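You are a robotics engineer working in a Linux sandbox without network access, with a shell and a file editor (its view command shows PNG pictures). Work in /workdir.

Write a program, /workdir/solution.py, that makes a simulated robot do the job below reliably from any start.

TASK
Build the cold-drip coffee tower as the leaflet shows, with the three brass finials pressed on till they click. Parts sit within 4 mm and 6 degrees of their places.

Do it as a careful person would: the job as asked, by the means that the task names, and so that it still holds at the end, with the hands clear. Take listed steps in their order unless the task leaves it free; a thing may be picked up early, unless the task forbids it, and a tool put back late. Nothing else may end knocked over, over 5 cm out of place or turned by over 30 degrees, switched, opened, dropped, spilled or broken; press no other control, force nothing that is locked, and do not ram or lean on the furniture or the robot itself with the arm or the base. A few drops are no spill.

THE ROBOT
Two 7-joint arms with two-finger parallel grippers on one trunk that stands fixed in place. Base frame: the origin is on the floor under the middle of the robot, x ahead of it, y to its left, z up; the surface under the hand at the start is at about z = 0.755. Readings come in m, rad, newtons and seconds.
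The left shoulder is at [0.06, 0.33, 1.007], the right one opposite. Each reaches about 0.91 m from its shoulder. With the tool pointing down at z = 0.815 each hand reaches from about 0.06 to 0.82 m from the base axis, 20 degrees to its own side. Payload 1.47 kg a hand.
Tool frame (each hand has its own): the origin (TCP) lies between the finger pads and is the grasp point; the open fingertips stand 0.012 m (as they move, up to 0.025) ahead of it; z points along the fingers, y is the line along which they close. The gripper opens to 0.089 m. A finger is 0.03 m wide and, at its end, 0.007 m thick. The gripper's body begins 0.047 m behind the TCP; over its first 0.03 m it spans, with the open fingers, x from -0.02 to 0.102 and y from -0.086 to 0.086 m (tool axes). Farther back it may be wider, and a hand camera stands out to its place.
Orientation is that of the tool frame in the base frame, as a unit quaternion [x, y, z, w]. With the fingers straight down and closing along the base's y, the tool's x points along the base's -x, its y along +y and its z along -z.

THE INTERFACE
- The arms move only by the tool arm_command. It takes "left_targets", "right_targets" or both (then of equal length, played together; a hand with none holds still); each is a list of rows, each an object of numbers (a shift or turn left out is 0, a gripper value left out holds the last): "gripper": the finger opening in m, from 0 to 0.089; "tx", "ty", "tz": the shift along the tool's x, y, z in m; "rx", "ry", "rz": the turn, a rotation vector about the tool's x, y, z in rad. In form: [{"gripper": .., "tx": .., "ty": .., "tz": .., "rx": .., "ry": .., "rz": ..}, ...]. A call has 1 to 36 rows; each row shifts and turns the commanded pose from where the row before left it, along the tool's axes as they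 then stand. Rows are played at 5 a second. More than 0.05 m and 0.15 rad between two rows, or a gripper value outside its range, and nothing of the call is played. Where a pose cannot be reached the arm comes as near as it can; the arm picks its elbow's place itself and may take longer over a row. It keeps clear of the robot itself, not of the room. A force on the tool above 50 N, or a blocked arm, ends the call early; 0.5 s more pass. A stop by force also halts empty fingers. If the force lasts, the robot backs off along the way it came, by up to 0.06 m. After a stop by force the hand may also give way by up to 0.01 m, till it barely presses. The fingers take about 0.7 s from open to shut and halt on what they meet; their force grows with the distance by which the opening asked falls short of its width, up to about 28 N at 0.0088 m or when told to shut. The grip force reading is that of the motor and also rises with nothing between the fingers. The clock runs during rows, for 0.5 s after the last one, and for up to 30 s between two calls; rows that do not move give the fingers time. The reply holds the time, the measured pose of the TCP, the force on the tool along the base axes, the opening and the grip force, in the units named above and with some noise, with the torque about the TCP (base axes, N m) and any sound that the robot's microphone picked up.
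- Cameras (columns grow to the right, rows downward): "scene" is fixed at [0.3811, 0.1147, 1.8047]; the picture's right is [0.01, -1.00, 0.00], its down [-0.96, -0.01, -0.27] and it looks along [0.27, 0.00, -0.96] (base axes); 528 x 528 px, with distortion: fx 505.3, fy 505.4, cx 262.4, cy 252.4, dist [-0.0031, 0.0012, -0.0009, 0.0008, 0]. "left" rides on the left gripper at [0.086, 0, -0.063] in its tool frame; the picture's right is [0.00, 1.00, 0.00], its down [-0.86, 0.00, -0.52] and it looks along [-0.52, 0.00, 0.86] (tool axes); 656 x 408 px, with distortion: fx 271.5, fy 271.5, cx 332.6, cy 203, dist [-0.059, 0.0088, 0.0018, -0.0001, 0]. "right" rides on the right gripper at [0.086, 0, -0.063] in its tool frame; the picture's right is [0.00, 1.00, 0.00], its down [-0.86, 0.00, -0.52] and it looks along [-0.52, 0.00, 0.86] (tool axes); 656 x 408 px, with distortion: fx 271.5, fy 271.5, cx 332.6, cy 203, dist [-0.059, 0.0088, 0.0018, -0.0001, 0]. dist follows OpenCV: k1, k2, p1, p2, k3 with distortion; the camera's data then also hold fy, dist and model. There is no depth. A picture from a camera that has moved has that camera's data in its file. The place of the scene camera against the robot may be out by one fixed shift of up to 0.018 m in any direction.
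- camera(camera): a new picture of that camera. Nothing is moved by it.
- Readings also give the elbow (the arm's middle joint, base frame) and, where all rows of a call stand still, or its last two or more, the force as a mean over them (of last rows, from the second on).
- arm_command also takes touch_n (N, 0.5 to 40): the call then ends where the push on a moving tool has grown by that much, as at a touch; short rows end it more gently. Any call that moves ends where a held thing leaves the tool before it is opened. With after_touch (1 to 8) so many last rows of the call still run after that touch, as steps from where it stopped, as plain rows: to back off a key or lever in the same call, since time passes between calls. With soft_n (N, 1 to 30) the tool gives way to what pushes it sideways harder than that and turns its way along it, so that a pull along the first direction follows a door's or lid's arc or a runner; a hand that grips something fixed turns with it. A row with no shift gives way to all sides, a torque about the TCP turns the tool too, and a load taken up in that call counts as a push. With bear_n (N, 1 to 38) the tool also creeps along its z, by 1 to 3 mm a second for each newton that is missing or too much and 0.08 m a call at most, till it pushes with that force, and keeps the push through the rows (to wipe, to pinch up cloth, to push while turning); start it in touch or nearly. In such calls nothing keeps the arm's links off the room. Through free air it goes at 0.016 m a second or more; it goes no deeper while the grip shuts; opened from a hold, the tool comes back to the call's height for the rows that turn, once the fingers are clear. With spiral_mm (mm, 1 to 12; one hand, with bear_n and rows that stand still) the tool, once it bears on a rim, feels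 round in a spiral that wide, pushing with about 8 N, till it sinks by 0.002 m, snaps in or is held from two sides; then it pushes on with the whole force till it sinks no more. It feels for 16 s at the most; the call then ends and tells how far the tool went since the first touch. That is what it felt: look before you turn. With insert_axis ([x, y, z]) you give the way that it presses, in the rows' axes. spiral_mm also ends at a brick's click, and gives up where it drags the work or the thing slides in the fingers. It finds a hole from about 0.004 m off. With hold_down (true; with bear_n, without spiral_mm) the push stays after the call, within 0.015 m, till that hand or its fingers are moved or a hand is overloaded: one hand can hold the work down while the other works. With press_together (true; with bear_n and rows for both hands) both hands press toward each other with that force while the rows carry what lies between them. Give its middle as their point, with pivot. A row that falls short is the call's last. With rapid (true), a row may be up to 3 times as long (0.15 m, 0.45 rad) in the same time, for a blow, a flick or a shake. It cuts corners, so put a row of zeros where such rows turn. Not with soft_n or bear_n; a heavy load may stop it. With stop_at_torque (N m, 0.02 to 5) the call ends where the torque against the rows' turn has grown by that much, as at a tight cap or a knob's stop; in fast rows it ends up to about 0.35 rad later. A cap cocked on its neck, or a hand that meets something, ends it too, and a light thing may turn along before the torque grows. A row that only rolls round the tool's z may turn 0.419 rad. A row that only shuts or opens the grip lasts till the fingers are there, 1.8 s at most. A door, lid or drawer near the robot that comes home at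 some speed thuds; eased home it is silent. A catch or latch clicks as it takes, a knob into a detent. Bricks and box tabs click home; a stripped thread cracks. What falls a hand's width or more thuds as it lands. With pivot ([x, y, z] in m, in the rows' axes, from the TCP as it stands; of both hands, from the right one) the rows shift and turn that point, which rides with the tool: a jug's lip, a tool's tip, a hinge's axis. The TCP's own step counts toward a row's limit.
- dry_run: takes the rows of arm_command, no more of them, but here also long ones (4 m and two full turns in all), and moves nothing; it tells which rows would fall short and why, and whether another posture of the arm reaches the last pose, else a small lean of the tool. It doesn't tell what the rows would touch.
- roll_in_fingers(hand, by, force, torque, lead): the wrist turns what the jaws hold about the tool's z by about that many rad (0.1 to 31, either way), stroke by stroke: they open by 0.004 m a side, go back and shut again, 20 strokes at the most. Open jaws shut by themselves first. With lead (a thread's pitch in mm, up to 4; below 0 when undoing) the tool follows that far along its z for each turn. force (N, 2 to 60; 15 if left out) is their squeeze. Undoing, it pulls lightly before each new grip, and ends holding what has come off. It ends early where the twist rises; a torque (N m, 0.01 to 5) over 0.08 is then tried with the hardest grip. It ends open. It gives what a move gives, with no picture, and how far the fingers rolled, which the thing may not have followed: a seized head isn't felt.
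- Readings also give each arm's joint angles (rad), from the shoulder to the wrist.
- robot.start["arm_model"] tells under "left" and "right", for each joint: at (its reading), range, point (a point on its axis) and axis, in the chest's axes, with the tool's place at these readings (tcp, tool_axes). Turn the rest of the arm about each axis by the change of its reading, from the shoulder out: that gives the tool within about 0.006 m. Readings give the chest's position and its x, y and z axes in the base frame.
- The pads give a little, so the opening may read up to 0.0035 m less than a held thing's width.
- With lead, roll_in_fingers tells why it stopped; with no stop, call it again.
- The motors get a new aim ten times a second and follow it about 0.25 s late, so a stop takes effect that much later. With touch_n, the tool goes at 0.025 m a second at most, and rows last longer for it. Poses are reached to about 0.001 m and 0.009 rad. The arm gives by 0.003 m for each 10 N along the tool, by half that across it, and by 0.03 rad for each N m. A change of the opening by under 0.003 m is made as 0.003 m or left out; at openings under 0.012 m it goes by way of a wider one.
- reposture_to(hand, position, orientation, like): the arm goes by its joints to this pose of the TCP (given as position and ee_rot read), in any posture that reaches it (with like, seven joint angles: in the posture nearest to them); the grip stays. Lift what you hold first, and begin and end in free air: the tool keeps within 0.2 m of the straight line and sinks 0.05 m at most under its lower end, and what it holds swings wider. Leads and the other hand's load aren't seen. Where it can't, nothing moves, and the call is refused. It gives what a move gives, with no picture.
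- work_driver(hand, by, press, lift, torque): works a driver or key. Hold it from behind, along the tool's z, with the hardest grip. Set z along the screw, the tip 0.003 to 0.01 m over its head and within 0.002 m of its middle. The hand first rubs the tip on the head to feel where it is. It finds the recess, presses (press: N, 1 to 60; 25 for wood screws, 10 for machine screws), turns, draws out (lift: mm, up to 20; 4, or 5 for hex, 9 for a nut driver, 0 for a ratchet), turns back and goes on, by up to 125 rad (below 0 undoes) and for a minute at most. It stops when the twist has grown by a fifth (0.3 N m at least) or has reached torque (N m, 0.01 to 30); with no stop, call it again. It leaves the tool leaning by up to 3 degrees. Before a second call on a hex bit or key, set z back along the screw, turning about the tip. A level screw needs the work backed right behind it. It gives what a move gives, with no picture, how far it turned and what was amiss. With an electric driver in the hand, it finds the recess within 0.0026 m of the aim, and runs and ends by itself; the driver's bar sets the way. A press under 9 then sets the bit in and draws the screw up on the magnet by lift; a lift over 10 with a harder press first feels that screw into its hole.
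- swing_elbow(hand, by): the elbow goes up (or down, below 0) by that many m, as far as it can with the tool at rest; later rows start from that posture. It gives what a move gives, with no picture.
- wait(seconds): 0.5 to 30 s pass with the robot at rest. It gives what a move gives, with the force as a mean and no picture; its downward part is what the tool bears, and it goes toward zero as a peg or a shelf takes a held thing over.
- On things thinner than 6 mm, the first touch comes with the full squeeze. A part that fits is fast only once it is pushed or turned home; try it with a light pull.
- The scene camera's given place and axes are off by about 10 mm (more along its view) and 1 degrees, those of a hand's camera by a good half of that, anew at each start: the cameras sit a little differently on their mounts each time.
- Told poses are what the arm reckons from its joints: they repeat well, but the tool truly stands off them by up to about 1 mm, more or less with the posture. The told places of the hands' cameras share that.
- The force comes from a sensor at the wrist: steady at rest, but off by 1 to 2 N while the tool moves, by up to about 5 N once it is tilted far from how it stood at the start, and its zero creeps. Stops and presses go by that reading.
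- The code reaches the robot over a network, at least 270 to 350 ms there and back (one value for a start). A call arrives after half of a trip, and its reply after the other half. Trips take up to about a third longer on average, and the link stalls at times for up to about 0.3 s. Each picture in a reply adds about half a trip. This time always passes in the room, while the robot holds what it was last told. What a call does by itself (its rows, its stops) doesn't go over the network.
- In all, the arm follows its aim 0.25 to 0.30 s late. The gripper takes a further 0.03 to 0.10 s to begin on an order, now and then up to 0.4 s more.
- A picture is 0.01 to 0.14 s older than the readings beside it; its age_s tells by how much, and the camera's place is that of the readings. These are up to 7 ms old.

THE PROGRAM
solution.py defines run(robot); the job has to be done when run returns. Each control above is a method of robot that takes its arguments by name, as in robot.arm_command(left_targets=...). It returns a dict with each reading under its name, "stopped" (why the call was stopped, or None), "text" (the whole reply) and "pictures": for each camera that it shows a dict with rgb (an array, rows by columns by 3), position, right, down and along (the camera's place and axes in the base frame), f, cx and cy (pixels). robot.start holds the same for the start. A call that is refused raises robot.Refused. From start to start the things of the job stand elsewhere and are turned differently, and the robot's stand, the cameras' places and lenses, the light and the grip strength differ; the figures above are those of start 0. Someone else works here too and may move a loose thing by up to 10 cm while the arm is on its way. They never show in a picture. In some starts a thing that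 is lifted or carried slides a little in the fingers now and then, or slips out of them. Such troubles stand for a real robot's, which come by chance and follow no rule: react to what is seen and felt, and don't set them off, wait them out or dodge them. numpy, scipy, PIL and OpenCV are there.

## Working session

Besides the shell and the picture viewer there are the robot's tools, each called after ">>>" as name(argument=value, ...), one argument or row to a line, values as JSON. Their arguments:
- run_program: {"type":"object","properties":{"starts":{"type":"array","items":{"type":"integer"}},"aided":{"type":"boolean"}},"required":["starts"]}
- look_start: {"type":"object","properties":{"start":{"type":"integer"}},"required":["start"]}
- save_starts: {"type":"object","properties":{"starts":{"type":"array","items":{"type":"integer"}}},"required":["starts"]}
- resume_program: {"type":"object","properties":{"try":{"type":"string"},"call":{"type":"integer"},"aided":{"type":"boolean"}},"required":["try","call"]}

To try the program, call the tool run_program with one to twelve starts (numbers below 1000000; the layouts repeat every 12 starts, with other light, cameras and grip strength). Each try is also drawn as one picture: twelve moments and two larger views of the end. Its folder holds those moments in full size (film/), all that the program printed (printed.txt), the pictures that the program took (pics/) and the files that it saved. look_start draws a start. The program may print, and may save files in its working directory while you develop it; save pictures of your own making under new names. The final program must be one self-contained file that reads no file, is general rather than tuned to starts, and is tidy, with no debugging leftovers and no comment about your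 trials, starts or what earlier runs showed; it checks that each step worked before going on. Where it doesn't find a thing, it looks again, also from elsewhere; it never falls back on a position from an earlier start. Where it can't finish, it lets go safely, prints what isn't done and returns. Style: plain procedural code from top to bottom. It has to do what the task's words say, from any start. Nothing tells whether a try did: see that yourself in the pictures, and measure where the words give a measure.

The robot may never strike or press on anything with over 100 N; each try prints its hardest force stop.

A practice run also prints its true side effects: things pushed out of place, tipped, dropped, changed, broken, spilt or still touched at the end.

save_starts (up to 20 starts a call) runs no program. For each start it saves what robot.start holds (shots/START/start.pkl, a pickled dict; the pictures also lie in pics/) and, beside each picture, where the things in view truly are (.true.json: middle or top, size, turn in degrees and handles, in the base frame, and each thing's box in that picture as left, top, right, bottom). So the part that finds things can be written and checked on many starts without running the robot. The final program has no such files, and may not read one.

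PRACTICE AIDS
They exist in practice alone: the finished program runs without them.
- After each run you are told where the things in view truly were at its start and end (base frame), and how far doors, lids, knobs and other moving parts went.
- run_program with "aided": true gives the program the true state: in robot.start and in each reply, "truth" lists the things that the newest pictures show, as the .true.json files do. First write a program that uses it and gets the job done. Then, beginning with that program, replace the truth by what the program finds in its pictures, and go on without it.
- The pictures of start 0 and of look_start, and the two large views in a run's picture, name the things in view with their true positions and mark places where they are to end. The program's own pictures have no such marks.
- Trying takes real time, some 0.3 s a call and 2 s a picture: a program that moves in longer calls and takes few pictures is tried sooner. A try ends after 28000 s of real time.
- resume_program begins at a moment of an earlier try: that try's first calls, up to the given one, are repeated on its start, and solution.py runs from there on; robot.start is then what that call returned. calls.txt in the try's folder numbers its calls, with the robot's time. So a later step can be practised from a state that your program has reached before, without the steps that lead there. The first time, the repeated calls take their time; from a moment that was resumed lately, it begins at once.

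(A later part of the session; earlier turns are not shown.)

```bash
cd /workdir; cat src/a_geometry.py src/b_motion.py
```

```text
"""Builds the cold-drip coffee tower with two arms and their hand cameras."""
import itertools
import math

import cv2
import numpy as np
from scipy.spatial import cKDTree
from scipy.spatial.transform import Rotation

MM = 0.001
DEG = math.pi / 180
UP = np.array([0.0, 0.0, 1.0])
HANDS = ("left", "right")
SHOULDER = {"left": np.array([0.06, 0.33, 1.007]), "right": np.array([0.06, -0.33, 1.007])}
TABLE = 0.755
TRAY_FLOOR = 0.760
PIN_CIRCLE = 65
THIRDS = (0, 120 * DEG, 240 * DEG)


# ---------------------------------------------------------------- poses

def pose(place=(0, 0, 0), turn=(0, 0, 0)):
    """A 4 x 4 pose from a place and a rotation vector."""
    T = np.eye(4)
    T[:3, :3] = cv2.Rodrigues(np.array(turn, float))[0]
    T[:3, 3] = place
    return T


def inverse(T):
    return np.linalg.inv(T)


def apply(T, points):
    return np.asarray(points) @ T[:3, :3].T + T[:3, 3]


def shifted(T, by):
    moved = T.copy()
    moved[:3, 3] += by
    return moved


def turn_between(A, B):
    """The rotation vector, in the axes of A, that turns A into B."""
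    return Rotation.from_matrix(A[:3, :3].T @ B[:3, :3]).as_rotvec()


def blend(A, B, share):
    T = A @ pose(turn=share * turn_between(A, B))
    T[:3, 3] = A[:3, 3] + share * (B[:3, 3] - A[:3, 3])
    return T


def tool_pose(stance):
    """A stance is x, y, z, heading and tilt: the fingers point down and lean to the heading, the camera's side."""
    return pose(stance[:3], stance[3] * UP) @ pose(turn=(math.pi, 0, 0)) @ pose(turn=(0, stance[4], 0))


def raised(stance, by):
    return stance + np.array([0, 0, by, 0, 0])


def unit(v):
    return v / np.maximum(np.linalg.norm(v, axis=-1, keepdims=True), 1e-12)


def level(angle):
    return np.array([math.cos(angle), math.sin(angle), 0.0])


def azimuth(v):
    return math.atan2(v[1], v[0])


def nearest_turn(angle, near, period=2 * math.pi):
    """The angle, changed by whole periods so that it comes nearest to another."""
    return angle + period * round((near - angle) / period)


def tilt_of(T):
    return math.acos(min(1, max(-1, T[2, 2])))


def level_distance(a, b):
    return math.hypot(a[0] - b[0], a[1] - b[1])


# ---------------------------------------------------------------- shapes, in mm from the middle of the foot

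def lathe(*profile, at=(0, 0)):
    """A turned solid; its (radius, height) profile runs outwards at the foot and inwards at the top."""
    return np.array([*at, 0.0]) * MM, np.array(profile, float) * MM


def box(xs, ys, zs, frame=np.eye(4)):
    low, high = np.sort(np.array([xs, ys, zs], float).T, axis=0) * MM
    return frame @ pose((low + high) / 2), (high - low) / 2


def post(length):
    return [lathe(*BORE, (11, 0), (11, length - 2), (10.5, length), (4, length), (4, length + 20), (2.6, length + 24), (0, length + 24))]


BORE = ((0, 15), (4.4, 15), (4.4, 0))
PINS = [PIN_CIRCLE * level(a)[:2] for a in THIRDS]
HUB = lathe((18, 0), (29.2, 0), (29.2, 10), (18, 10), (18, 0))
SHAPES = {
    "base": {"lathes": [lathe((0, 0), (88, 0), (88, 4), (86.5, 5), (86.5, 20), (84, 24), (33.2, 24), (33.2, 29), (30, 29), (30, 24), (0, 24))]
             + [lathe((4, 24), (4, 36), (2.6, 40), (0, 40), at=pin) for pin in PINS]},
    "carafe": {"lathes": [lathe((0, 0), (27, 0), (28, 4), (28, 58), (22.5, 72), (23.5, 83), (21, 83))]},
    "dark post": {"lathes": post(100)},
    "pale post": {"lathes": post(92)},
    "hub": {"lathes": [HUB]},
    "bracket": {"lathes": [HUB]
                + [lathe((4.7, 0), (12.5, 0), (12.5, 10), (4.7, 10), (4.7, 0), at=pin) for pin in PINS],
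                "boxes": [box((27, 58), (-10, 10), (0, 10), pose(turn=a * UP)) for a in THIRDS]},
    "chamber": {"lathes": [lathe((0, 0), (16.7, 0), (16.7, 12), (25, 12), (26, 15), (26, 68), (23, 68))]},
    "filter": {"lathes": [lathe((0, 0), (22, 0), (22, 3), (2, 3), (2, 53), (6.2, 53), (6.2, 65), (5.3, 66), (0, 66))]},
    "finial": {"lathes": [lathe(*BORE, (9.7, 0), (9.7, 16.5), (9, 20.1), (6.9, 23.3), (3.7, 25.4), (0, 26))]},
    "nozzle": {"lathes": [lathe((0, 0), (2.7, 0), (2.7, 12), (16.7, 12), (16.7, 22), (20.8, 22), (20.8, 25), (13.4, 25),
                                (13.4, 41), (9.1, 41), (9.1, 27), (0, 27))]},
    "reservoir": {"lathes": [lathe((0, 0), (8, 0), (8, 14), (13, 14), (28, 23), (28, 86), (25, 86))]},
    "lid": {"lathes": [lathe((0, 0), (24, 0), (24, 6), (28.5, 6), (28.5, 12), (8, 12), (8, 25), (6, 27), (0, 27))]},
    "holder": {"lathes": [lathe((21, 0), (21, 28), (18, 28), (18, 0))]},
    "peg": {"lathes": [lathe((4, 0), (4, 14), (0, 14))]},
    "collar": {"lathes": [lathe((13, 0), (13, 14), (9, 14), (9, 0))]},
    "tray": {"boxes": [box((122 * side, 125 * side), (-140, 140), (0, 12)) for side in (-1, 1)]
             + [box((-115, 115), (147 * side, 150 * side), (0, 12)) for side in (-1, 1)]},
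    "leaflet": {"boxes": [box((0, 3), (-210, 210), (0, 297), pose(turn=(0, 30 * DEG, 0)))]},
}


def fingertip(opening):
    """How far the fingertips stand ahead of the tool's origin."""
    return 0.0245 - 2.7 * (opening - 0.021) ** 2


def hand_boxes(opening):
    """The hand as boxes in the tool frame, the fingers first."""
    gap, tip = opening / 2 / MM, fingertip(opening) / MM
    boxes = []
    for xs, ys, zs in (((-15.5, 15.5), (gap, gap + 6.5), (tip - 40, tip)),
                       ((-7, 7), (gap, gap + 13), (tip - 40, tip - 17)),
                       ((-19, 19), (gap, gap + 16), (tip - 62, tip - 38)),
                       ((-12, 12), (gap, gap + 29), (tip - 62, tip - 47)),
                       ((-12, 12), (gap, gap + 42), (-100, tip - 57))):
        boxes += [box(xs, side * np.array(ys), zs) for side in (-1, 1)]
    return boxes + [box((-33, 33), (-53, 53), (-100, -47)), box((-40, 40), (-55, 55), (-190, -100)),
                    box((-50, 50), (-50, 50), (-300, -190)), box((66, 112), (-20, 20), (-102, -56)),
                    box((30, 80), (-8, 8), (-130, -80))]


def surface_points(shape, spacing):
    """Points all over a shape."""
    points = []
    for centre, profile in shape.get("lathes", ()):
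        for a, b in zip(profile, profile[1:]):
            for r, z in np.linspace(a, b, 2 + int(np.linalg.norm(b - a) / spacing)):
                angles = np.linspace(0, 2 * math.pi, 4 + int(2 * math.pi * r / spacing), endpoint=False)
                points.append(centre + np.c_[r * np.cos(angles), r * np.sin(angles), np.full(len(angles), z)])
    for frame, half in shape.get("boxes", ()):
        axes = [np.linspace(-h, h, 2 + int(2 * h / spacing)) for h in half]
        points.append(apply(frame, np.stack(np.meshgrid(*axes), -1).reshape(-1, 3)))
    return np.vstack(points)


for name, outline in SHAPES.items():
    outline["points"] = surface_points(outline, 0.012 if name in ("leaflet", "base", "tray") else 0.005)
    outline["height"] = outline["points"][:, 2].max()
    outline["radius"] = np.linalg.norm(outline["points"][:, :2], axis=1).max()
    outline["middle"] = outline["height"] / 2 * UP
    inward = 0 if name in ("bracket", "hub") else 0.2
    outline["core"] = outline["points"] + inward * (outline["middle"] - outline["points"])
    girth = np.linalg.norm(outline["points"][:, :2], axis=1)
    outline["probes"] = np.random.default_rng(0).choice(outline["points"], 30, p=girth / girth.sum()) * (1 - inward, 1 - inward, 1)
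    outline["reach"] = np.linalg.norm(outline["points"] - outline["middle"], axis=1).max()


def points_of(thing):
    return apply(thing["pose"], SHAPES[thing["kind"]]["points"])


def middle_of(thing):
    return apply(thing["pose"], SHAPES[thing["kind"]]["middle"])


def box_distance(boxes, points):
    """The least distance from any of the points to any of the boxes; below zero inside."""
    least = 1.0
    for frame, half in boxes if len(points) else ():
        beyond = np.abs((points - frame[:3, 3]) @ frame[:3, :3]) - half
        distance = np.linalg.norm(np.maximum(beyond, 0), axis=1) + np.minimum(beyond.max(axis=1), 0)
        least = min(least, distance.min())
    return least


def arm_posture(hand, tool):
    """Stretch (1 is straight), wrist joints 5 to 7, wrist and elbow with the elbow up."""
    axis = tool[:3, 2]
    flange = tool[:3, 3] - 0.247 * axis - SHOULDER[hand]
    out = level(azimuth(flange))
    offset = unit(out + 0.3 * UP - (out + 0.3 * UP) @ axis * axis)
    for _ in range(8):
        wrist = flange - 0.076 * offset
        span, out = np.linalg.norm(wrist), level(azimuth(wrist))
        slope = math.asin(wrist[2] / span) - math.acos(np.clip((span ** 2 + 0.0347) / (0.7024 * span), -1, 1))
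        forearm = out * math.cos(slope - 0.2225) + UP * math.sin(slope - 0.2225)
        bend = math.atan2(forearm @ offset, forearm @ axis)
        offset = unit(offset + 2 * (forearm - forearm @ axis * axis))
    elbow = wrist - 0.3512 * (out * math.cos(slope) + UP * math.sin(slope))
    hinge = np.cross(offset, axis)
    roll = math.acos(np.clip(hinge @ np.cross(UP, out), -1, 1))
    spin = math.atan2(offset @ tool[:3, 1], offset @ tool[:3, 0])
    return span / 0.6489, roll, bend, spin, wrist + SHOULDER[hand], elbow + SHOULDER[hand]


# ---------------------------------------------------------------- moving

RIG = {}
THINGS = []
PARK = {"left": np.array([0.45, 0.45, 1.05, 0, 25 * DEG]), "right": np.array([0.45, -0.45, 1.05, 0, 25 * DEG])}
PARK_JOINTS = [-0.33, -0.55, 0, 2.45, 0.17, 0.83, -0.45]
OPEN = 0.089
STILL = {"tz": 0.0}
DEAD_BAND = np.diag([0.0005] * 3 + [0.004] * 3) ** 2


def reading(hand, name):
    return np.array(RIG["now"][hand + "_" + name])


def tool(hand):
    return pose(reading(hand, "position"), Rotation.from_quat(reading(hand, "ee_rot")).as_rotvec())


def stance_of(T, near=0.0):
    return np.array([*T[:3, 3], nearest_turn(azimuth(T[:3, 1]) + math.pi / 2, near), math.atan2(T[2, 0], -T[2, 2])])


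def aimed(hand):
    """The stance that the hand has been told to keep."""
    return stance_of(RIG[hand]["aim"], RIG[hand]["heading"])


def along(stances, step, swing):
    """The stances on the way through the given ones, at most a step and a swing apart."""
    way = []
    for a, b in zip(stances, stances[1:]):
        count = math.ceil(max(np.linalg.norm((b - a)[:3]) / step, np.linalg.norm((b - a)[3:]) / swing, 1e-6))
        way += list(np.linspace(a, b, count + 1)[1:])
    return way


def order(control, **arguments):
    """Calls a control of the robot and listens for clicks; tells whether it ran to its end."""
    try:
        RIG["now"] = getattr(RIG["robot"], control)(**arguments)
    except RIG["robot"].Refused:
        return False
    RIG["clicked"] |= any(sound in str(RIG["now"].get("heard")) for sound in ("snap", "click"))
    return not RIG["now"].get("stopped")


def play(hand, rows, **options):
    return all(order("arm_command", **{hand + "_targets": rows[first:first + 36]}, **options) for first in range(0, len(rows), 36))


def track_aim(hand, aim, finished):
    """Rows add to the commanded pose, which readings show only within a dead band: a Kalman filter follows it."""
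    reached, moved = tool(hand), aim[:3, 3] - RIG[hand]["aim"][:3, 3]
    off = np.r_[reached[:3, 3] - aim[:3, 3], aim[:3, :3] @ turn_between(aim, reached)]
    lever = np.eye(6)
    lever[:3, 3:] = np.cross(np.eye(3), -moved)
    drift = 0.0002 + 0.001 * np.linalg.norm(moved) + (0 if finished else 0.0005)
    doubt = lever @ RIG[hand]["doubt"] @ lever.T + np.diag([drift] * 3 + [0.0005] * 3) ** 2
    if np.linalg.norm(off[:3]) > 0.006 or np.linalg.norm(off[3:]) > 0.04:
        doubt = doubt + 400 * DEAD_BAND
    gain = doubt @ np.linalg.inv(doubt + DEAD_BAND)
    change = gain @ off
    RIG[hand]["aim"] = shifted(aim @ pose(turn=aim[:3, :3].T @ change[3:]), change[:3])
    RIG[hand]["doubt"] = doubt - gain @ doubt


def glide(hand, stances, step=0.035, settle=2, opening=None, pressing=False, **options):
    """Moves through the stances in straight lines; tells whether nothing stopped it."""
    aim, rows, corners = RIG[hand]["aim"], [], [aimed(hand), *stances]
    for stance in along(corners, step, 0.13):
        goal = tool_pose(stance)
        change = [*(inverse(aim) @ goal)[:3, 3], *turn_between(aim, goal)]
        rows.append(dict(zip(("tx", "ty", "tz", "rx", "ry", "rz"), map(float, change))))
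        aim = goal
    if opening is not None:
        rows[0]["gripper"] = float(min(opening, OPEN))
    finished, end = play(hand, rows + [STILL] * settle, **options), corners[-1]
    if not finished:
        reached = tool(hand)
        end = min([corners[0], *along(corners, 0.0003, 0.003)],
                  key=lambda stance: np.linalg.norm((stance - stance_of(reached, stance[3])) * (1, 1, 1, 0.1, 0.1)))
    RIG[hand]["heading"] = end[3]
    if pressing and finished:
        RIG[hand]["aim"] = aim
    else:
        track_aim(hand, tool_pose(end), finished)
    return finished


def set_fingers(hand, opening):
    play(hand, [{"gripper": float(np.clip(opening, 0, OPEN))}, STILL])


def reposture(hand):
    """Takes the parked stance with the elbow up and the wrist straight."""
    place = tool_pose(PARK[hand])
    order("reposture_to", hand=hand, position=place[:3, 3].tolist(), like=PARK_JOINTS,
          orientation=Rotation.from_matrix(place[:3, :3]).as_quat().tolist())
    RIG[hand].update(aim=tool(hand), doubt=DEAD_BAND, heading=0.0)


def raise_elbow(hand):
    """Brings the elbow back up, where the planner expects it."""
    sag = arm_posture(hand, tool(hand))[5][2] - reading(hand, "elbow")[2]
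    if sag > 0.03:
        order("swing_elbow", hand=hand, by=float(sag))
        play(hand, [STILL] * 2)
        track_aim(hand, RIG[hand]["aim"], False)


# ---------------------------------------------------------------- planning ways

def obstacles(*without):
    return np.vstack([-UP] + [points_of(thing) for thing in THINGS if not any(thing is other for other in without)])


def outward(hand, place):
    return azimuth(place[:3] - SHOULDER[hand])


def strain(hand, stance):
    """How awkward a stance is for the arm: 0 is easy, above 1 it is out of the question."""
    stretch, roll, bend, spin = arm_posture(hand, tool_pose(stance))[:4]
    return max(0, (stretch - 0.88) / 0.095, (roll - 0.9) / 0.7, (0.65 - bend) / 0.4, (abs(spin) - 1.7) / 1.2)


def room(hand, stance, boxes, points):
    """The least distance of hand and forearm from the points, and of all but the fingertips from the trays."""
    T = tool_pose(stance)
    near = apply(inverse(T), points)
    near = near[(np.abs(near[:, :2] - (0.03, 0)) < 0.13).all(axis=1) & (near[:, 2] < 0.07)]
    wrist, elbow = arm_posture(hand, T)[4:]
    share = np.clip((points - wrist) @ (elbow - wrist) / 0.123, 0, 1)
    forearm = np.linalg.norm(points - wrist - share[:, None] * (elbow - wrist), axis=1).min(initial=1) - 0.085
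    lowest = min(T[2] @ frame[:, 3] - np.abs(T[2, :3]) @ half for frame, half in boxes[2:]) if T[2, 3] < 0.9 else T[2, 3]
    return min(box_distance(boxes, near), forearm, lowest - TRAY_FLOOR, 0.04)


def crowding_between(hand, start, goal, opening, load):
    """A function that tells how cramped a stance on the way is: 0 with ample room, 1 in touch, more if it is out of reach."""
    boxes, points = hand_boxes(opening), obstacles(load)
    tree = cKDTree(points)
    carried = apply(load["grip"], SHAPES[load["kind"]]["points"]) if load else fingertip(opening) * UP[None]

    def margin(stance):
        held = apply(tool_pose(stance), carried)
        gap = min(tree.query(held, distance_upper_bound=0.04)[0].min(), held[:, 2].min() - TRAY_FLOOR)
        return min(gap, room(hand, stance, boxes, points))

    ends = ((start, margin(start)), (goal, max(0, margin(goal))))
    awkward = max(0.9, strain(hand, start), strain(hand, goal))

    def crowding(stance):
        wanted = min(0.025, *(gap + 0.15 * level_distance(stance, end) for end, gap in ends)) - 0.002
        return max(0, (wanted - margin(stance)) / max(wanted, 0.005), 6 * (strain(hand, stance) - awkward))

    return crowding


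def plain_ways(start, goal):
    """Ways up, across and down, some with a bend toward the robot or with the hand at an easier tilt."""
    ways = [[goal]]
    for height in np.arange(min(start[2], goal[2]), max(start[2], goal[2], 1.0) + 0.2, 0.025):
        first, last = (raised(stance, max(0, height - stance[2])) for stance in (start, goal))
        ways.append([first, last, goal])
        for back, upright in ((0.0, 0.4), (0.1, 1), (0.1, 0.4), (0.18, 0.4)):
            middle = (first + last) / 2 * (1, 1, 1, 1, upright) - (back, 0, 0, 0, 0)
            ways.append([first, middle, last, goal])
        easy = [np.r_[stance[:4], np.clip(stance[4], 15 * DEG, 25 * DEG)] for stance in (first, last)]
        for stub in (0.04, 1) if max(abs(start[4] - 20 * DEG), abs(goal[4] - 20 * DEG)) > 15 * DEG else ():
            out, home = (raised(end, min(stub, top[2] - end[2])) for end, top in ((start, first), (goal, last)))
            ways += [[out, *easy, home, goal], [out, (easy[0] + easy[1]) / 2, last, goal]]
    return ways


def plain_route(start, goal, crowding, loaded):
    """The best of the plain ways, if one is free; a load is rather not carried toward the table's edge."""
    best, choices = (math.inf, None), []
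    for way in plain_ways(start, goal):
        swerve = min(start[0], goal[0]) - min(stance[0] for stance in [start, *way])
        choices.append((0.01 * len(along([start, *way], 0.01, 0.04)) + 12 * swerve * loaded, way))
    for length, way in sorted(choices, key=lambda pair: pair[0]):
        worst = 0
        for stance in along([start, *way], 0.02, 0.12):
            if worst > 0.5 or length + 3 * worst >= best[0]:
                break
            worst = max(worst, crowding(stance))
        best = cheapest(best, (length + 3 * worst, way)) if worst <= 0.5 else best
    return best[1]


def winding_route(start, goal, free):
    """A way through free stances, if two trees that grow at random from its ends meet; its needless corners are cut."""
    chance, trees = np.random.default_rng(0), ([[start]], [[goal]])
    low, high = np.minimum(start, goal) - (0.1, 0.15, 0, 0.3, 0.2), np.maximum(start, goal) + (0.05, 0.15, 0.15, 0.3, 0.5)
    for trial in range(400):
        target, branches = chance.uniform(low, high), {}
        for side in (trial % 2, 1 - trial % 2):
            branch = min(trees[side], key=lambda branch: np.linalg.norm((branch[-1] - target) * (1, 1, 1, 0.15, 0.15)))
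            for stance in itertools.takewhile(free, along([branch[-1], target], 0.015, 0.1)):
                branch = branch + [stance]
                trees[side].append(branch)
            target, branches[side] = branch[-1], branch
        if np.allclose(branches[0][-1], branches[1][-1]):
            ahead, way = branches[0][1:] + branches[1][::-1], [start]
            while ahead:
                last = next((k for k in range(len(ahead) - 1, 0, -2) if all(map(free, along([way[-1], ahead[k]], 0.015, 0.1)))), 0)
                way, ahead = way + [ahead[last]], ahead[last + 1:]
            return way[1:]
    return None


def travel(hand, goal, opening=None, load=None):
    """Goes to a stance round all that is known, slowly and by feel where no plain way is free; tells whether the hand got there."""
    if abs(reading(hand, "joint angles")[0]) > 2 and goal is not PARK[hand]:
        park(hand, load)
    start, care = aimed(hand), {}
    crowding = crowding_between(hand, start, goal, max(reading(hand, "width"), opening or 0), load)
    way = plain_route(start, goal, crowding, load is not None)
    for most in (0.2, 0.55):
        if way is None and crowding(goal) < most:
            way, care = winding_route(start, goal, lambda stance: crowding(stance) < most), {"touch_n": 10, "step": 0.01}
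    arrived = way is not None and glide(hand, way, opening=opening, settle=3, **care)
    if arrived and goal is not PARK[hand]:
        raise_elbow(hand)
    return arrived and np.linalg.norm(tool(hand)[:3, 3] - goal[:3]) < 0.01


def park(hand, load=None):
    for _ in range(3):
        if np.linalg.norm(aimed(hand) - PARK[hand]) < 0.05 or travel(hand, PARK[hand], load=load):
            if np.abs(reading(hand, "joint angles") - PARK_JOINTS).max() > 0.45:
                reposture(hand)
            return


def make_way_for(hand):
    park(HANDS[hand == "left"])


def cheapest(*choices):
    return min(choices, key=lambda choice: choice[0])


def best_stance(hand, stances, opening, lift, points, limit=math.inf):
    """The cost and the best, under a limit, of some stances at about one place, which the hand comes down to from lift above."""
    boxes, choices, best = hand_boxes(opening), [], (limit, None)
    for stance in stances:
        awkward = max(strain(hand, stance), strain(hand, raised(stance, lift)))
        choices.append((awkward ** 2 + 20 * max(0, awkward - 1) + 0.1 * (stance[3] - outward(hand, stance)) ** 2, stance))
    for cost, stance in sorted(choices, key=lambda pair: pair[0]):
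        if cost < best[0]:
            tips = apply(tool_pose(stance), finger_corners(opening))[:, 2].min()
            apart = np.linalg.norm(points[:, :2] - stance[:2], axis=1)
            near = points[(apart < 0.5) & ((points[:, 2] > tips - 0.001) | (apart > 0.045 + opening / 2))]
            gap = min(room(hand, raised(stance, up), boxes, near) for up in (0, 0.02, 0.045, max(lift, 0.07)))
            best = cheapest(best, (cost + (max(0, 0.018 - gap) / 0.012) ** 2 + 3000 * max(0, 0.002 - gap), stance))
    return best


# ---------------------------------------------------------------- planning grasps

# Holds on a part: its width there, the lowest height for a fingertip and the middle of the contact; in mm.
# The first serves for building, the others only for moving the part out of an awkward place.
HOLDS = {"carafe": [(56, 26, 43), (56, 4, 24)],
         "dark post": [(22, 68, 86), (22, 32, 50), (22, -4, 16)],
         "pale post": [(22, 60, 78), (22, 28, 46), (22, -4, 16)],
         "bracket": [(20, 1.5, 10)],
         "chamber": [(52, 30, 48), (52, 0, 24)],
         "filter": [(12.6, 50, 60), (44, -20, 1.5)],
         "finial": [(19, 3, 11), (19, -20, 8)],
         "nozzle": [(26.4, 27, 35), (41.4, -10, 23.5)],
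         "reservoir": [(56, 38, 56), (56, 0, 34)],
         "lid": [(16, 14, 21), (57, -20, 9)]}
ABOVE, HOVER = 0.07, 0.028


def finger_corners(opening):
    return np.array([(x, 0, fingertip(opening) - back) for x in (-0.0155, 0.0155) for back in (0, 0.03)])


def leaning(part):
    return tilt_of(part["pose"]) > 3 * DEG


def headings(hand, place, spread=120):
    return outward(hand, place) + np.arange(-spread, spread + 1, 10) * DEG


def aligned(part, heading):
    """The nearest heading that runs along an arm of a bracket; any will do for the round parts."""
    return nearest_turn(azimuth(part["pose"][:3, 0]) + math.pi, heading, THIRDS[1]) if part["kind"] == "bracket" else heading


def skew_of(part, heading):
    """How far a part leans toward one of the fingers."""
    return math.asin(np.clip(part["pose"][:3, 2] @ level(heading + math.pi / 2), -1, 1))


def contact_of(part, hold, heading):
    """The point of a part that comes between the finger pads; a bracket is taken by an arm."""
    arm = level(heading - azimuth(part["pose"][:3, 0])) * (0.0426 if part["kind"] == "bracket" else 0)
    return apply(part["pose"], hold[2] * MM * UP - arm)


def squeezed(part, hold, heading):
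    """The pose to which the shutting fingers turn a part."""
    contact, hinge = contact_of(part, hold, heading), unit(np.cross(level(heading + math.pi / 2), part["pose"][:3, 2]))
    return pose(contact, skew_of(part, heading) * hinge) @ shifted(part["pose"], -contact)


def grasp(part, hold, heading, tilt):
    """The stance that takes a part, with the fingertips clear of its support."""
    (width, floor, middle), contact, at = np.array(hold) * MM, contact_of(part, hold, heading), squeezed(part, hold, heading)
    rise = min(contact[2] - points_of(part)[:, 2].min() - 0.0015, 0.014 + (middle - floor - 0.014) * at[2, 2] ** 2)
    slope, side = math.tan(max(abs(tilt), 1e-6)), 1 if tilt >= 0 else -1
    ahead = (min(rise / slope, 0.031 / math.cos(tilt) - rise * slope) - rise * slope) / 2
    corner = contact - rise * UP - side * ahead * level(heading)
    stance = np.array([*apply(tool_pose([*corner, heading, tilt]), (side * 0.0155, 0, -fingertip(width))), heading, tilt])
    lowest = apply(inverse(at) @ tool_pose(stance), finger_corners(width))[:, 2].min()
    upward = np.r_[at[:2, 2], max(at[2, 2], 0) ** 4]
    stance[:3] += max(0, floor - lowest) * upward / max(upward @ at[:3, 2], 0.5)
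    return stance


def purchase(part, hold, stance):
    """How deep the middle of the contact lies between the finger pads."""
    x, _, z = apply(inverse(tool_pose(stance)), contact_of(part, hold, stance[3]))
    return min(0.0155 - abs(x), fingertip(hold[0] * MM) - z)


def fits_hand(part, hold, stance, opening):
    """Whether nothing of the hand but its pads touches the part, open or shut."""
    back = inverse(tool_pose(stance))
    return all(box_distance(hand_boxes(gap), apply(back @ at, SHAPES[part["kind"]]["points"])) > 0
               for gap, at in ((opening, part["pose"]), (hold[0] * MM + 0.004, squeezed(part, hold, stance[3]))))


def righting_tilt(grip):
    """The tilt of the hand at which the held part stands upright."""
    return math.atan2(grip[0, 2], -grip[2, 2])


def holding_over(part, seat, heading):
    """The stance near a heading that has a held part, with its grip, at a seat; a leaning seat leaves the way of leaning free."""
    grip, anchor = part["grip"], SHAPES[part["kind"]]["middle"] * math.sin(tilt_of(seat))
    tilt = righting_tilt(grip) - math.copysign(tilt_of(seat), righting_tilt(grip))
    if part["kind"] == "bracket":
        own = azimuth((tool_pose([0, 0, 0, 0, tilt]) @ grip)[:3, 0])
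        heading = nearest_turn(azimuth(seat[:3, 0]) - own, heading, THIRDS[1])
    return np.array([*(apply(seat, anchor) - apply(tool_pose([0, 0, 0, heading, tilt]) @ grip, anchor)), heading, tilt])


def ways_to_take(part, roughly):
    """The cost, hand, hold and stance of each way to take a part, the likeliest first."""
    ways, place, axis = [], middle_of(part), azimuth(part["pose"][:3, 2])
    tilts = np.arange(24 if part["kind"] == "bracket" else -24 if leaning(part) or roughly else 0, 61, 6) * DEG
    for hand, (rank, hold) in itertools.product(HANDS, enumerate(HOLDS[part["kind"]][:None if roughly else 1])):
        turns = (nearest_turn(axis, heading, 10 * DEG) for heading in headings(hand, place, 180 if leaning(part) else 120))
        for heading in {round(aligned(part, heading), 5) for heading in turns}:
            skew = abs(skew_of(part, heading))
            for pick in (grasp(part, hold, heading, tilt) for tilt in tilts if skew < (45 if roughly else 12) * DEG):
                cost = rank + 4 * skew + 8 * skew ** 2 + 1000 * max(0, 0.0037 - purchase(part, hold, pick))
                ways.append((cost, hand, hold, pick))
    return sorted(ways, key=lambda way: way[0] + 0.1 * abs(way[3][3] - outward(way[1], place)) + 0.1 * abs(way[3][4] - 15 * DEG))


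def plan_placing(hand, part, goals, points, limit):
    """The cost, if under a limit, of bringing a held part to the best of some goals, with that goal and the stance there."""
    best = (limit, None, None)
    for goal in goals:
        at, start = goal["pose"][:3, 3], part["pose"][:3, 3]
        places = [holding_over(part, goal["pose"], heading) for heading in headings(hand, at)]
        cost = goal["cost"] + 0.8 * (places[0][4] - 15 * DEG) ** 2
        cost += 0.2 + 3 * abs(start[1] - at[1]) if (hand == "left") != (start[1] > at[1]) else 0
        if cost < best[0] and -30 * DEG < places[0][4] < 92 * DEG:
            if tilt_of(goal["pose"]) > 80 * DEG:
                places = [place for place in places if (tool_pose(place) @ part["grip"])[:3, 2] @ level(outward(hand, at)) > -0.5]
            places = {round(place[3], 4): place for place in places}.values()
            placing, place = best_stance(hand, places, part["hold"][0] * MM + 0.008, goal["depth"] + HOVER, points, best[0] - cost)
            best = best if place is None else (cost + placing, goal, place)
    return best


def plan_transfer(part, goals, roughly, limit):
    """The cost, if under a limit, and the plan for taking a part and bringing it to one of some goals."""
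    points, best, placings = obstacles(part), (limit, None), {}
    least = min(goal["cost"] for goal in goals)
    for cost, hand, hold, pick in ways_to_take(part, roughly):
        held = {**part, "hold": hold, "grip": inverse(tool_pose(pick)) @ squeezed(part, hold, pick[3])}
        alike, skew = (hand, hold, round(righting_tilt(held["grip"]) / (2 * DEG))), abs(skew_of(part, pick[3]))
        for spare, extra in ((0.02, 0), (0.009, 1.5)):
            opening = hold[0] * MM / math.cos(skew) + 0.031 * math.tan(skew) + spare
            left = best[0] - cost - extra - placings.get(alike, (least,))[0]
            picking, free = best_stance(hand, [pick] if left > 0 and opening < OPEN else [], opening - 0.002, ABOVE, points, left)
            if free is not None and fits_hand(part, hold, pick, opening):
                if alike not in placings:
                    placings[alike] = plan_placing(hand, held, goals, points, best[0])
                placing, goal, place = placings[alike]
                plan = {"part": part, "hand": hand, "hold": hold, "opening": opening, "pick": pick, "goal": goal, "place": place}
                best = cheapest(best, (cost + extra + picking + placing, plan))
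    return best
```

```bash
cd /workdir; cat src/e_task.py
```

```text
# ---------------------------------------------------------------- taking stock

# The leaflet's steps: the part, its places on the base, the height of its foot and how deep it goes on or in; in mm.
CENTRE = [(0, 0)]
STEPS = [("carafe", CENTRE, 24, 5), ("dark post", PINS, 24, 16), ("bracket", CENTRE, 124, 24), ("chamber", CENTRE, 122, 12),
         ("filter", CENTRE, 138, 52), ("pale post", PINS, 134, 14), ("bracket", CENTRE, 226, 24), ("finial", PINS, 236, 14),
         ("nozzle", CENTRE, 214, 22), ("reservoir", CENTRE, 241, 14), ("lid", CENTRE, 320, 6)]
PARTS = [kind for kind, places, _, _ in STEPS for _ in places]
SETTING = ["tray", "tray", "base", "leaflet"]
HOLDERS = {"dark post": "peg", "pale post": "peg", "reservoir": "collar"}
TOWER = []
# Places all over the table's part within reach and all round a place, and the left hand's stances for viewing the table.
AHEAD = np.array([0.6, 0.0, TABLE])
WORKTOP, AROUND = AHEAD + grid(50, 250, 650, 0), grid(50, 150, 150, 0)
LOOKOUTS = np.array([(0.45, 0.45, 1.05, 0, 25), (0.6, 0.55, 1.02, -15, 35), (0.62, 0.42, 1.03, 20, 25),
                     (0.6, 0.2, 1.0, -70, 15), (0.58, 0.06, 0.95, -25, 20), (0.54, 0.18, 1.06, -55, 50)]) * (1, 1, 1, DEG, DEG)


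def among(thing, things):
    return any(thing is other for other in things)


def forget(thing):
    THINGS[:] = [other for other in THINGS if other is not thing]


def loose(kind):
    return [thing for thing in of_kind(kind) if not among(thing, TOWER)]


def lacking(kinds):
    return [kind for k, kind in enumerate(kinds) if kinds[:k].count(kind) >= len(of_kind(kind))]


def look(hand):
    return make_view(hand, RIG["robot"].camera(camera=hand)["pictures"][hand], tool(hand), float(reading(hand, "width")))


def tour(back=0.0):
    """Views of the whole worktop from those lookouts, drawn back by some way, that are free."""
    views = []
    for hand, side in zip(HANDS, (1, -1)):
        make_way_for(hand)
        for stance in LOOKOUTS * (1, side, 1, side, 1) + (-back, 0, back, 0, 0):
            if room(hand, stance, hand_boxes(OPEN), obstacles()) > 0.03 and travel(hand, stance):
                views.append(look(hand))
        park(hand)
    return views


def views_round(place):
    """Views of a place from three sides."""
    hand, views = HANDS[int(place[1] < 0)], []
    make_way_for(hand)
    for third in THIRDS:
        over = place + 0.08 * level(outward(hand, place) + math.pi + third)
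        for height in max(0.1, 0.93 - place[2]) + np.arange(4) * 0.06:
            stances = [np.array([*(over + height * UP - level(heading) * (0.05 + height * math.tan(tilt - 25 * DEG))), heading, tilt])
                       for tilt in np.array([10, 25, 40]) * DEG for heading in headings(hand, place)[::2]]
            cost, stance = best_stance(hand, stances, reading(hand, "width") + 0.02, 0, obstacles())
            if cost < 1.2:
                views += [look(hand)] if travel(hand, stance) else []
                break
    return views


def seek(place):
    """Looks for the parts that are lacking, first round a place and then everywhere; a doubtful find gets a closer look."""
    place = np.r_[place[:2], TABLE]
    views = views_round(place)
    for part in [part for kind in set(PARTS) for part in loose(kind)]:
        near = showing(views, part)
        if outline_match(near, part, THINGS)[1][0] > 150 and traced(part, near) < 0.2:
            forget(part)
    for tiles, back, least in ((place + AROUND, None, 0.36), (WORKTOP, 0.0, 0.31), (WORKTOP, 0.05, 0.26)):
        views += tour(back) if lacking(PARTS) and back is not None else []
        for part in recognise(views, lacking(PARTS), tiles, place, least - 0.06, PARTS):
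            if part["agreement"] < 0.5:
                spot = middle_of(part)
                closer = views_round(spot)
                forget(part)
                recognise(closer, [part["kind"]], spot + grid(50, 50, 50, 0), spot, least, PARTS)


def survey():
    """Finds all things, and with them the cameras' mounts; tells whether all parts are there."""
    views = tour()
    fingers = [sight_fingers([view for view in views if view["hand"] == hand]) for hand in HANDS]
    for least, back in ((0.5, None), (0.41, None), (0.38, 0.05)):
        views += tour(back) if back else []
        recognise(views, lacking(SETTING), WORKTOP, AHEAD, 0.38)
        recognise(views, lacking(PARTS + ["holder"]), WORKTOP, AHEAD, least, ["nozzle"])
        sharp = [thing for thing in THINGS if thing["kind"] not in ("tray", "leaflet")]
        fit(fingers * 3 + [(view, thing, THINGS) for thing in sharp for view in views],
            [([thing], give((3, 3, 0.2 + leaning(thing)), (0, 0, 3))) for thing in sharp], (3, 3, 2, 2, 2), MOUNT_GIVE)
        if not lacking(SETTING + PARTS + ["holder"]):
            break
    if lacking(PARTS):
        seek(AHEAD)
    TOWER[:] = of_kind("base")
    THINGS.extend([{"kind": HOLDERS[thing["kind"]], "pose": thing["pose"]} for thing in THINGS
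                   if thing["kind"] in HOLDERS and not leaning(thing)])
    return not lacking(["base"] + PARTS)


def seek_tower():
    """Finds the base anew; all that stands on it has moved with it."""
    base, views = TOWER[0], views_round(TOWER[0]["pose"][:3, 3])
    found = standing_candidates("base", views, base["pose"][:3, 3] + AROUND, 4)
    best = max(found, key=lambda thing: thing["agreement"], default=None)
    if best and best["agreement"] > max(0.3, agreement(base, views)):
        yaw = nearest_turn(azimuth(best["pose"][:3, 0]), azimuth(base["pose"][:3, 0]), THIRDS[1])
        move = pose(best["pose"][:3, 3], yaw * UP) @ inverse(base["pose"])
        for thing in TOWER:
            thing["pose"] = move @ thing["pose"]


# ---------------------------------------------------------------- measuring at close range

def relocate(part, view, reach, least):
    """Corrects the pose of a resting part within a reach in mm; tells whether the view shows it well enough."""
    home_in(part, [view], THINGS, grid(1, reach, reach, 0), grid(3, 0, 0, 3 * (leaning(part) or part["kind"] == "bracket")) / MM)
    fit([(view, part, THINGS)], [([part], give((3, 3, 0.1), (0, 0, 3)))], (3, 3, 2, 2))
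    return traced(part, [view]) > least


def measure_grip(hand, part, view):
    """Finds where a held part is; it may have slid down between the fingers and, if it was taken leaning, swung."""
    heading, best = aimed(hand)[3], (-math.inf,)
    slides = apply(pose(-0.012 * UP, heading * UP), grid(0.5, 4, 0, 15))
    for swing in range(-12, 13, 3) if part["may swing"] else (0,):
        part["pose"] = tool(hand) @ pose(turn=(0, swing * DEG, 0)) @ part["grip"]
        matched, shown = outline_match([view], part, THINGS, slides)
        merit = (matched - CLUTTER * shown) / shown.max() - 2 * np.linalg.norm(slides * (3, 3, 1), axis=1) - 0.002 * abs(swing)
        best = max(best, (merit.max(), shifted(part["pose"], slides[merit.argmax()])), key=lambda pair: pair[0])
    part["pose"] = best[1]
    play_in_grip = give((0.8, 0.3, 3), (0.2, 4 if part["may swing"] else 1.5, 0.2), heading, (tool(hand) - part["pose"])[:3, 3])
    fit([(view, part, THINGS)], [([part], play_in_grip)], (5, 4, 3, 3, 2, 2))
    part["grip"] = inverse(tool(hand)) @ part["pose"]


def measure_tower(view, seat):
    """Corrects the pose of the tower and a seat on it; tells whether the view shows the tower there."""
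    near = [thing for thing in TOWER if points_of(thing)[:, 2].max() > seat["pose"][2, 3] - 0.11]
    fit([(view, thing, THINGS) for thing in near], [(TOWER + [seat], give((0.7, 0.7, 0.05), (0, 0, 0.4)))], (5, 4, 3, 2, 2))
    matched, shown = np.sum([outline_match([view], thing, THINGS) for thing in TOWER], axis=0)[:, 0]
    return matched > 0.22 * shown


def sits(hand, part, seat):
    """Looks whether a part sits straight in its seat; a crooked one stays loose, one that is not there is forgotten."""
    views = [look(hand)]
    for again, least in ((False, 0.42), (True, 0.33)):
        views += views_round(seat["pose"][:3, 3]) if again else []
        part["pose"] = seat["pose"]
        home_in(part, views, THINGS, grid(1, 5, 5, 0))
        fit([(view, part, THINGS) for view in views], [([part], give((2, 2, 1.5), (1, 1, 1)))], (5, 4, 3, 2, 2))
        seen, off = traced(part, views) > least, part["pose"][:3, 3] - seat["pose"][:3, 3]
        if seen and math.hypot(*off[:2]) < 0.0035 and off[2] < max(0.004, seat["depth"] / 2) and tilt_of(part["pose"]) < 4.5 * DEG:
            part["pose"] = seat["pose"]
            return True
    if not seen:
        forget(part)
    return False


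# ---------------------------------------------------------------- handling parts

# The leans, in degrees and the best first, at which a part may be set down to come to rest in a handier pose.
SET_DOWN = {"carafe": (10, 90), "dark post": (0, 90), "pale post": (0, 90), "bracket": (0,), "chamber": (5, 90), "filter": (15, 104),
            "finial": (15, 90), "nozzle": (66, 114), "reservoir": (90,), "lid": (20, 50)}
HARDEST_PUSH = 43
NUDGES = np.array([(0, 0), (0, 0), (1.5, 0), (-1.5, 0), (0, 1.5), (0, -1.5)]) * MM


def holds(hand, part):
    return abs(reading(hand, "width") - part["hold"][0] * MM) < 0.0045 and reading(hand, "finger_force") > 5


def let_go(hand, part):
    """Opens the fingers a little and lifts them over the part."""
    width, gripping = part["hold"][0] * MM, reading(hand, "finger_force") > 5
    top = points_of({**part, "pose": tool(hand) @ part["grip"]} if gripping else part)[:, 2].max()
    tips = apply(tool(hand), finger_corners(width))[:, 2].min()
    set_fingers(hand, max(width + 0.009, reading(hand, "width") + 0.009 * gripping))
    glide(hand, [raised(aimed(hand), max(0, top + 0.02 - tips))], step=0.015, settle=3)


def pick_up(plan, least):
    """Takes a part, looking at it from above and again between the fingers; tells whether it is held."""
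    part, hand, hold, (_, _, _, heading, tilt) = (plan[key] for key in ("part", "hand", "hold", "pick"))
    part.update({"hold": hold, "may swing": leaning(part)})
    if not (travel(hand, raised(plan["pick"], ABOVE), plan["opening"]) and relocate(part, look(hand), 7, least)):
        return False
    pick = grasp(part, hold, aligned(part, heading), tilt)
    glide(hand, [raised(pick, ABOVE - 0.01), pick], step=0.005, settle=3, touch_n=6)
    if tool(hand)[2, 3] > pick[2] + 0.004 or not relocate(part, look(hand), 3, least):
        return False
    pick = grasp(part, hold, aligned(part, heading), tilt)
    if level_distance(pick, aimed(hand)) > 0.0008:
        glide(hand, [np.r_[pick[:2], aimed(hand)[2], pick[3:]]])
    set_fingers(hand, hold[0] * MM - 0.01)
    part["grip"] = pose(apply(inverse(tool(hand)), pick[:3]) * (1, 0, 1)) @ inverse(tool_pose(pick)) @ squeezed(part, hold, pick[3])
    return holds(hand, part) and glide(hand, [raised(aimed(hand), 0.025)], step=0.009) and holds(hand, part)


def lower(hand, part, seat, heading):
    """Carries a held part over a seat and lowers it till it bears on it; tells whether it got down that far."""
    depth = seat["depth"]
    for nudge in NUDGES:
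        arrived = travel(hand, raised(holding_over(part, seat["pose"], heading), depth + HOVER), load=part)
        if not holds(hand, part):
            return False
        if not arrived:
            continue
        view = look(hand)
        measure_grip(hand, part, view)
        if seat.get("on tower") and not measure_tower(view, seat):
            return False
        place = holding_over(part, shifted(seat["pose"], [*nudge, 0]), heading)
        touched = not glide(hand, [raised(place, depth + 0.012), raised(place, -0.01)], step=0.003, settle=0, touch_n=4)
        if not holds(hand, part):
            return False
        if depth == 0 or touched and tool(hand)[2, 3] - place[2] < min(0.6 * depth, 0.007):
            return True
        glide(hand, [np.r_[aimed(hand)[:2], place[2] + depth + 0.012, aimed(hand)[3:]]], step=0.008)
    return False


def free_spots(part, cost):
    """A few roomy places on the trays, as seats on which to set the part down."""
    places = np.array([apply(tray["pose"], shift) for tray in of_kind("tray") for shift in grid(20, 80, 100, 0)]).reshape(-1, 3)
    clearances = np.minimum(cKDTree(obstacles(part)[:, :2]).query(places[:, :2])[0], 0.07)
    kept = []
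    for index in np.argsort(0.05 * np.linalg.norm(places - middle_of(part), axis=1) - clearances):
        if len(kept) < 5 and all(level_distance(places[index], places[other]) > 0.05 for other in kept):
            kept.append(index)
    return [{**resting(part["kind"], np.r_[places[index, :2], TRAY_FLOOR], lean * DEG), "depth": 0,
             "cost": cost + 3 * rank + 200 * max(0, SHAPES[part["kind"]]["reach"] * math.sin(lean * DEG) - clearances[index])}
            for rank, lean in enumerate(SET_DOWN[part["kind"]]) for index in kept]


def choose(kind, seat, attempt):
    """The plan for bringing the handiest part of a kind to the seat or, if all are awkward, to a free spot."""
    best, parts = (25, None), sorted(loose(kind), key=lambda part: level_distance(middle_of(part), seat["pose"][:3, 3]))
    for part in parts:
        cost, plan = plan_transfer(part, [seat], False, best[0] - 0.1)
        best = (cost, plan) if plan else best
    for part in parts if of_kind("tray") else ():
        detour = (2.5 if leaning(part) else 10) + 0.5 * attempt
        if best[0] > detour + 1.5:
            best = cheapest(best, plan_transfer(part, free_spots(part, detour), True, best[0]))
    return best[1]


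def install(kind, offset, depth):
    """Brings a part of a kind to its seat, given from the tower's base; returns the part once it sits there."""
    for attempt in range(10):
        seat = {"pose": TOWER[0]["pose"] @ pose(offset), "depth": depth, "cost": 0, "on tower": True}
        plan = choose(kind, seat, attempt)
        if not plan:
            places = [middle_of(part) for part in loose(kind)] + [seat["pose"][:3, 3]]
            THINGS[:] = [thing for thing in THINGS if not among(thing, loose(kind))]
            seek(places[0])
            continue
        part, hand = plan["part"], plan["hand"]
        last_seen = middle_of(part)
        make_way_for(hand)
        if pick_up(plan, max(0.15, 0.25 - 0.02 * attempt)):
            home = {"pose": part["pose"], "depth": 0.014}
            if not lower(hand, part, plan["goal"], plan["place"][3]) and holds(hand, part):
                lower(hand, part, home, plan["pick"][3])
                let_go(hand, part)
                part["pose"] = home["pose"]
                seek_tower()
                forget(part)
                seek(last_seen)
                continue
            last_seen = (tool(hand) @ part["grip"])[:3, 3]
        let_go(hand, part)
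        if level_distance(last_seen, seat["pose"][:3, 3]) > 0.02:
            forget(part)
        elif sits(hand, part, seat):
            TOWER.append(part)
            return part
        if not among(part, THINGS):
            travel(hand, raised(aimed(hand), max(0, 0.92 - aimed(hand)[2])))
            seek(last_seen)
    return None


def pressing_stance(finial, heading, tilt):
    """The stance that has the shut fingertips on a finial's top: their face or, if they lean, its lowest edge."""
    top = apply(finial["pose"], SHAPES["finial"]["height"] * UP)
    back = (0.0075 if tilt < 15 * DEG else 0.0145, 0, -fingertip(0))
    return np.array([*apply(tool_pose([*top, heading, tilt]), back), heading, tilt])


def plan_press(finial):
    place, points, plans = finial["pose"][:3, 3], obstacles(finial), []
    for hand in HANDS:
        for tilt in np.arange(0, 49, 6) * DEG:
            stances = [pressing_stance(finial, heading, tilt) for heading in headings(hand, place)]
            cost, stance = best_stance(hand, stances, 0, HOVER, points)
            plans.append((cost + 2 * tilt ** 2 + 2 * np.linalg.norm(aimed(hand)[:3] - place), hand, stance))
    return cheapest(*plans)[1:]


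def push_down(hand):
    """Pushes down from a touch, harder each time, till a click comes; the hardest pushes are short, as the arm will not keep them up."""
    touching, unloaded = aimed(hand), reading(hand, "contact_force")[2]
    for depth in np.arange(4, 65, 4) * MM:
        kept = min(depth, 0.024)
        if not glide(hand, [raised(touching, -by) for by in (depth, depth, kept)], step=0.045, pressing=True):
            return
        next_push = (reading(hand, "contact_force")[2] - unloaded) * (depth + 0.004) / kept
        if RIG["clicked"] or next_push > HARDEST_PUSH or tool(hand)[2, 3] < touching[2] - 0.006:
            break
    glide(hand, [touching], step=0.008, pressing=True)


def press_home(finial):
    """Presses on a finial till it clicks; tells whether it did."""
    for _ in range(4):
        if RIG["clicked"]:
            break
        hand, stance = plan_press(finial)
        make_way_for(hand)
        if travel(hand, raised(stance, HOVER), 0.0):
            measure_tower(look(hand), {"pose": finial["pose"]})
            stance = pressing_stance(finial, *stance[3:])
            if not glide(hand, [raised(stance, 0.015), raised(stance, -0.006)], step=0.003, settle=0, touch_n=3):
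                push_down(hand)
            glide(hand, [raised(stance, HOVER)], step=0.01)
    return RIG["clicked"]


# ---------------------------------------------------------------- the job

def build():
    """Goes through the leaflet's steps; returns what is left undone."""
    if not survey():
        return "no step, as these were not found: " + ", ".join(lacking(["base"] + PARTS))
    for number, (kind, places, height, depth) in enumerate(STEPS):
        offsets = [np.array([*place, height]) * MM for place in places]
        shoulder = SHOULDER[HANDS[int(middle_of(of_kind(kind)[0])[1] < middle_of(TOWER[0])[1])]]
        for offset in sorted(offsets, key=lambda offset: -level_distance(apply(TOWER[0]["pose"], offset), shoulder)):
            RIG["clicked"] = False
            part = install(kind, offset, depth * MM)
            later = "".join(", " + step[0] for step in STEPS[number + 1:])
            if part is None:
                return "placing the " + kind + later
            if kind == "finial" and not press_home(part):
                return "pressing a finial till it clicks" + later
    return None


def run(robot):
    RIG.update(robot=robot, now=robot.start, clicked=False)
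    THINGS.clear()
    for hand in HANDS:
        picture = robot.start["pictures"][hand]
        eye = pose(picture["position"], Rotation.from_matrix(np.transpose([picture[axis] for axis in ("right", "down", "along")])).as_rotvec())
        RIG[hand] = {"mount": inverse(tool(hand)) @ eye}
    for hand in HANDS:
        reposture(hand)
        set_fingers(hand, OPEN)
    undone = build()
    for hand in HANDS:
        park(hand)
    print("Not done: " + undone + "." if undone else "The tower is built and its three finials have clicked.")
```

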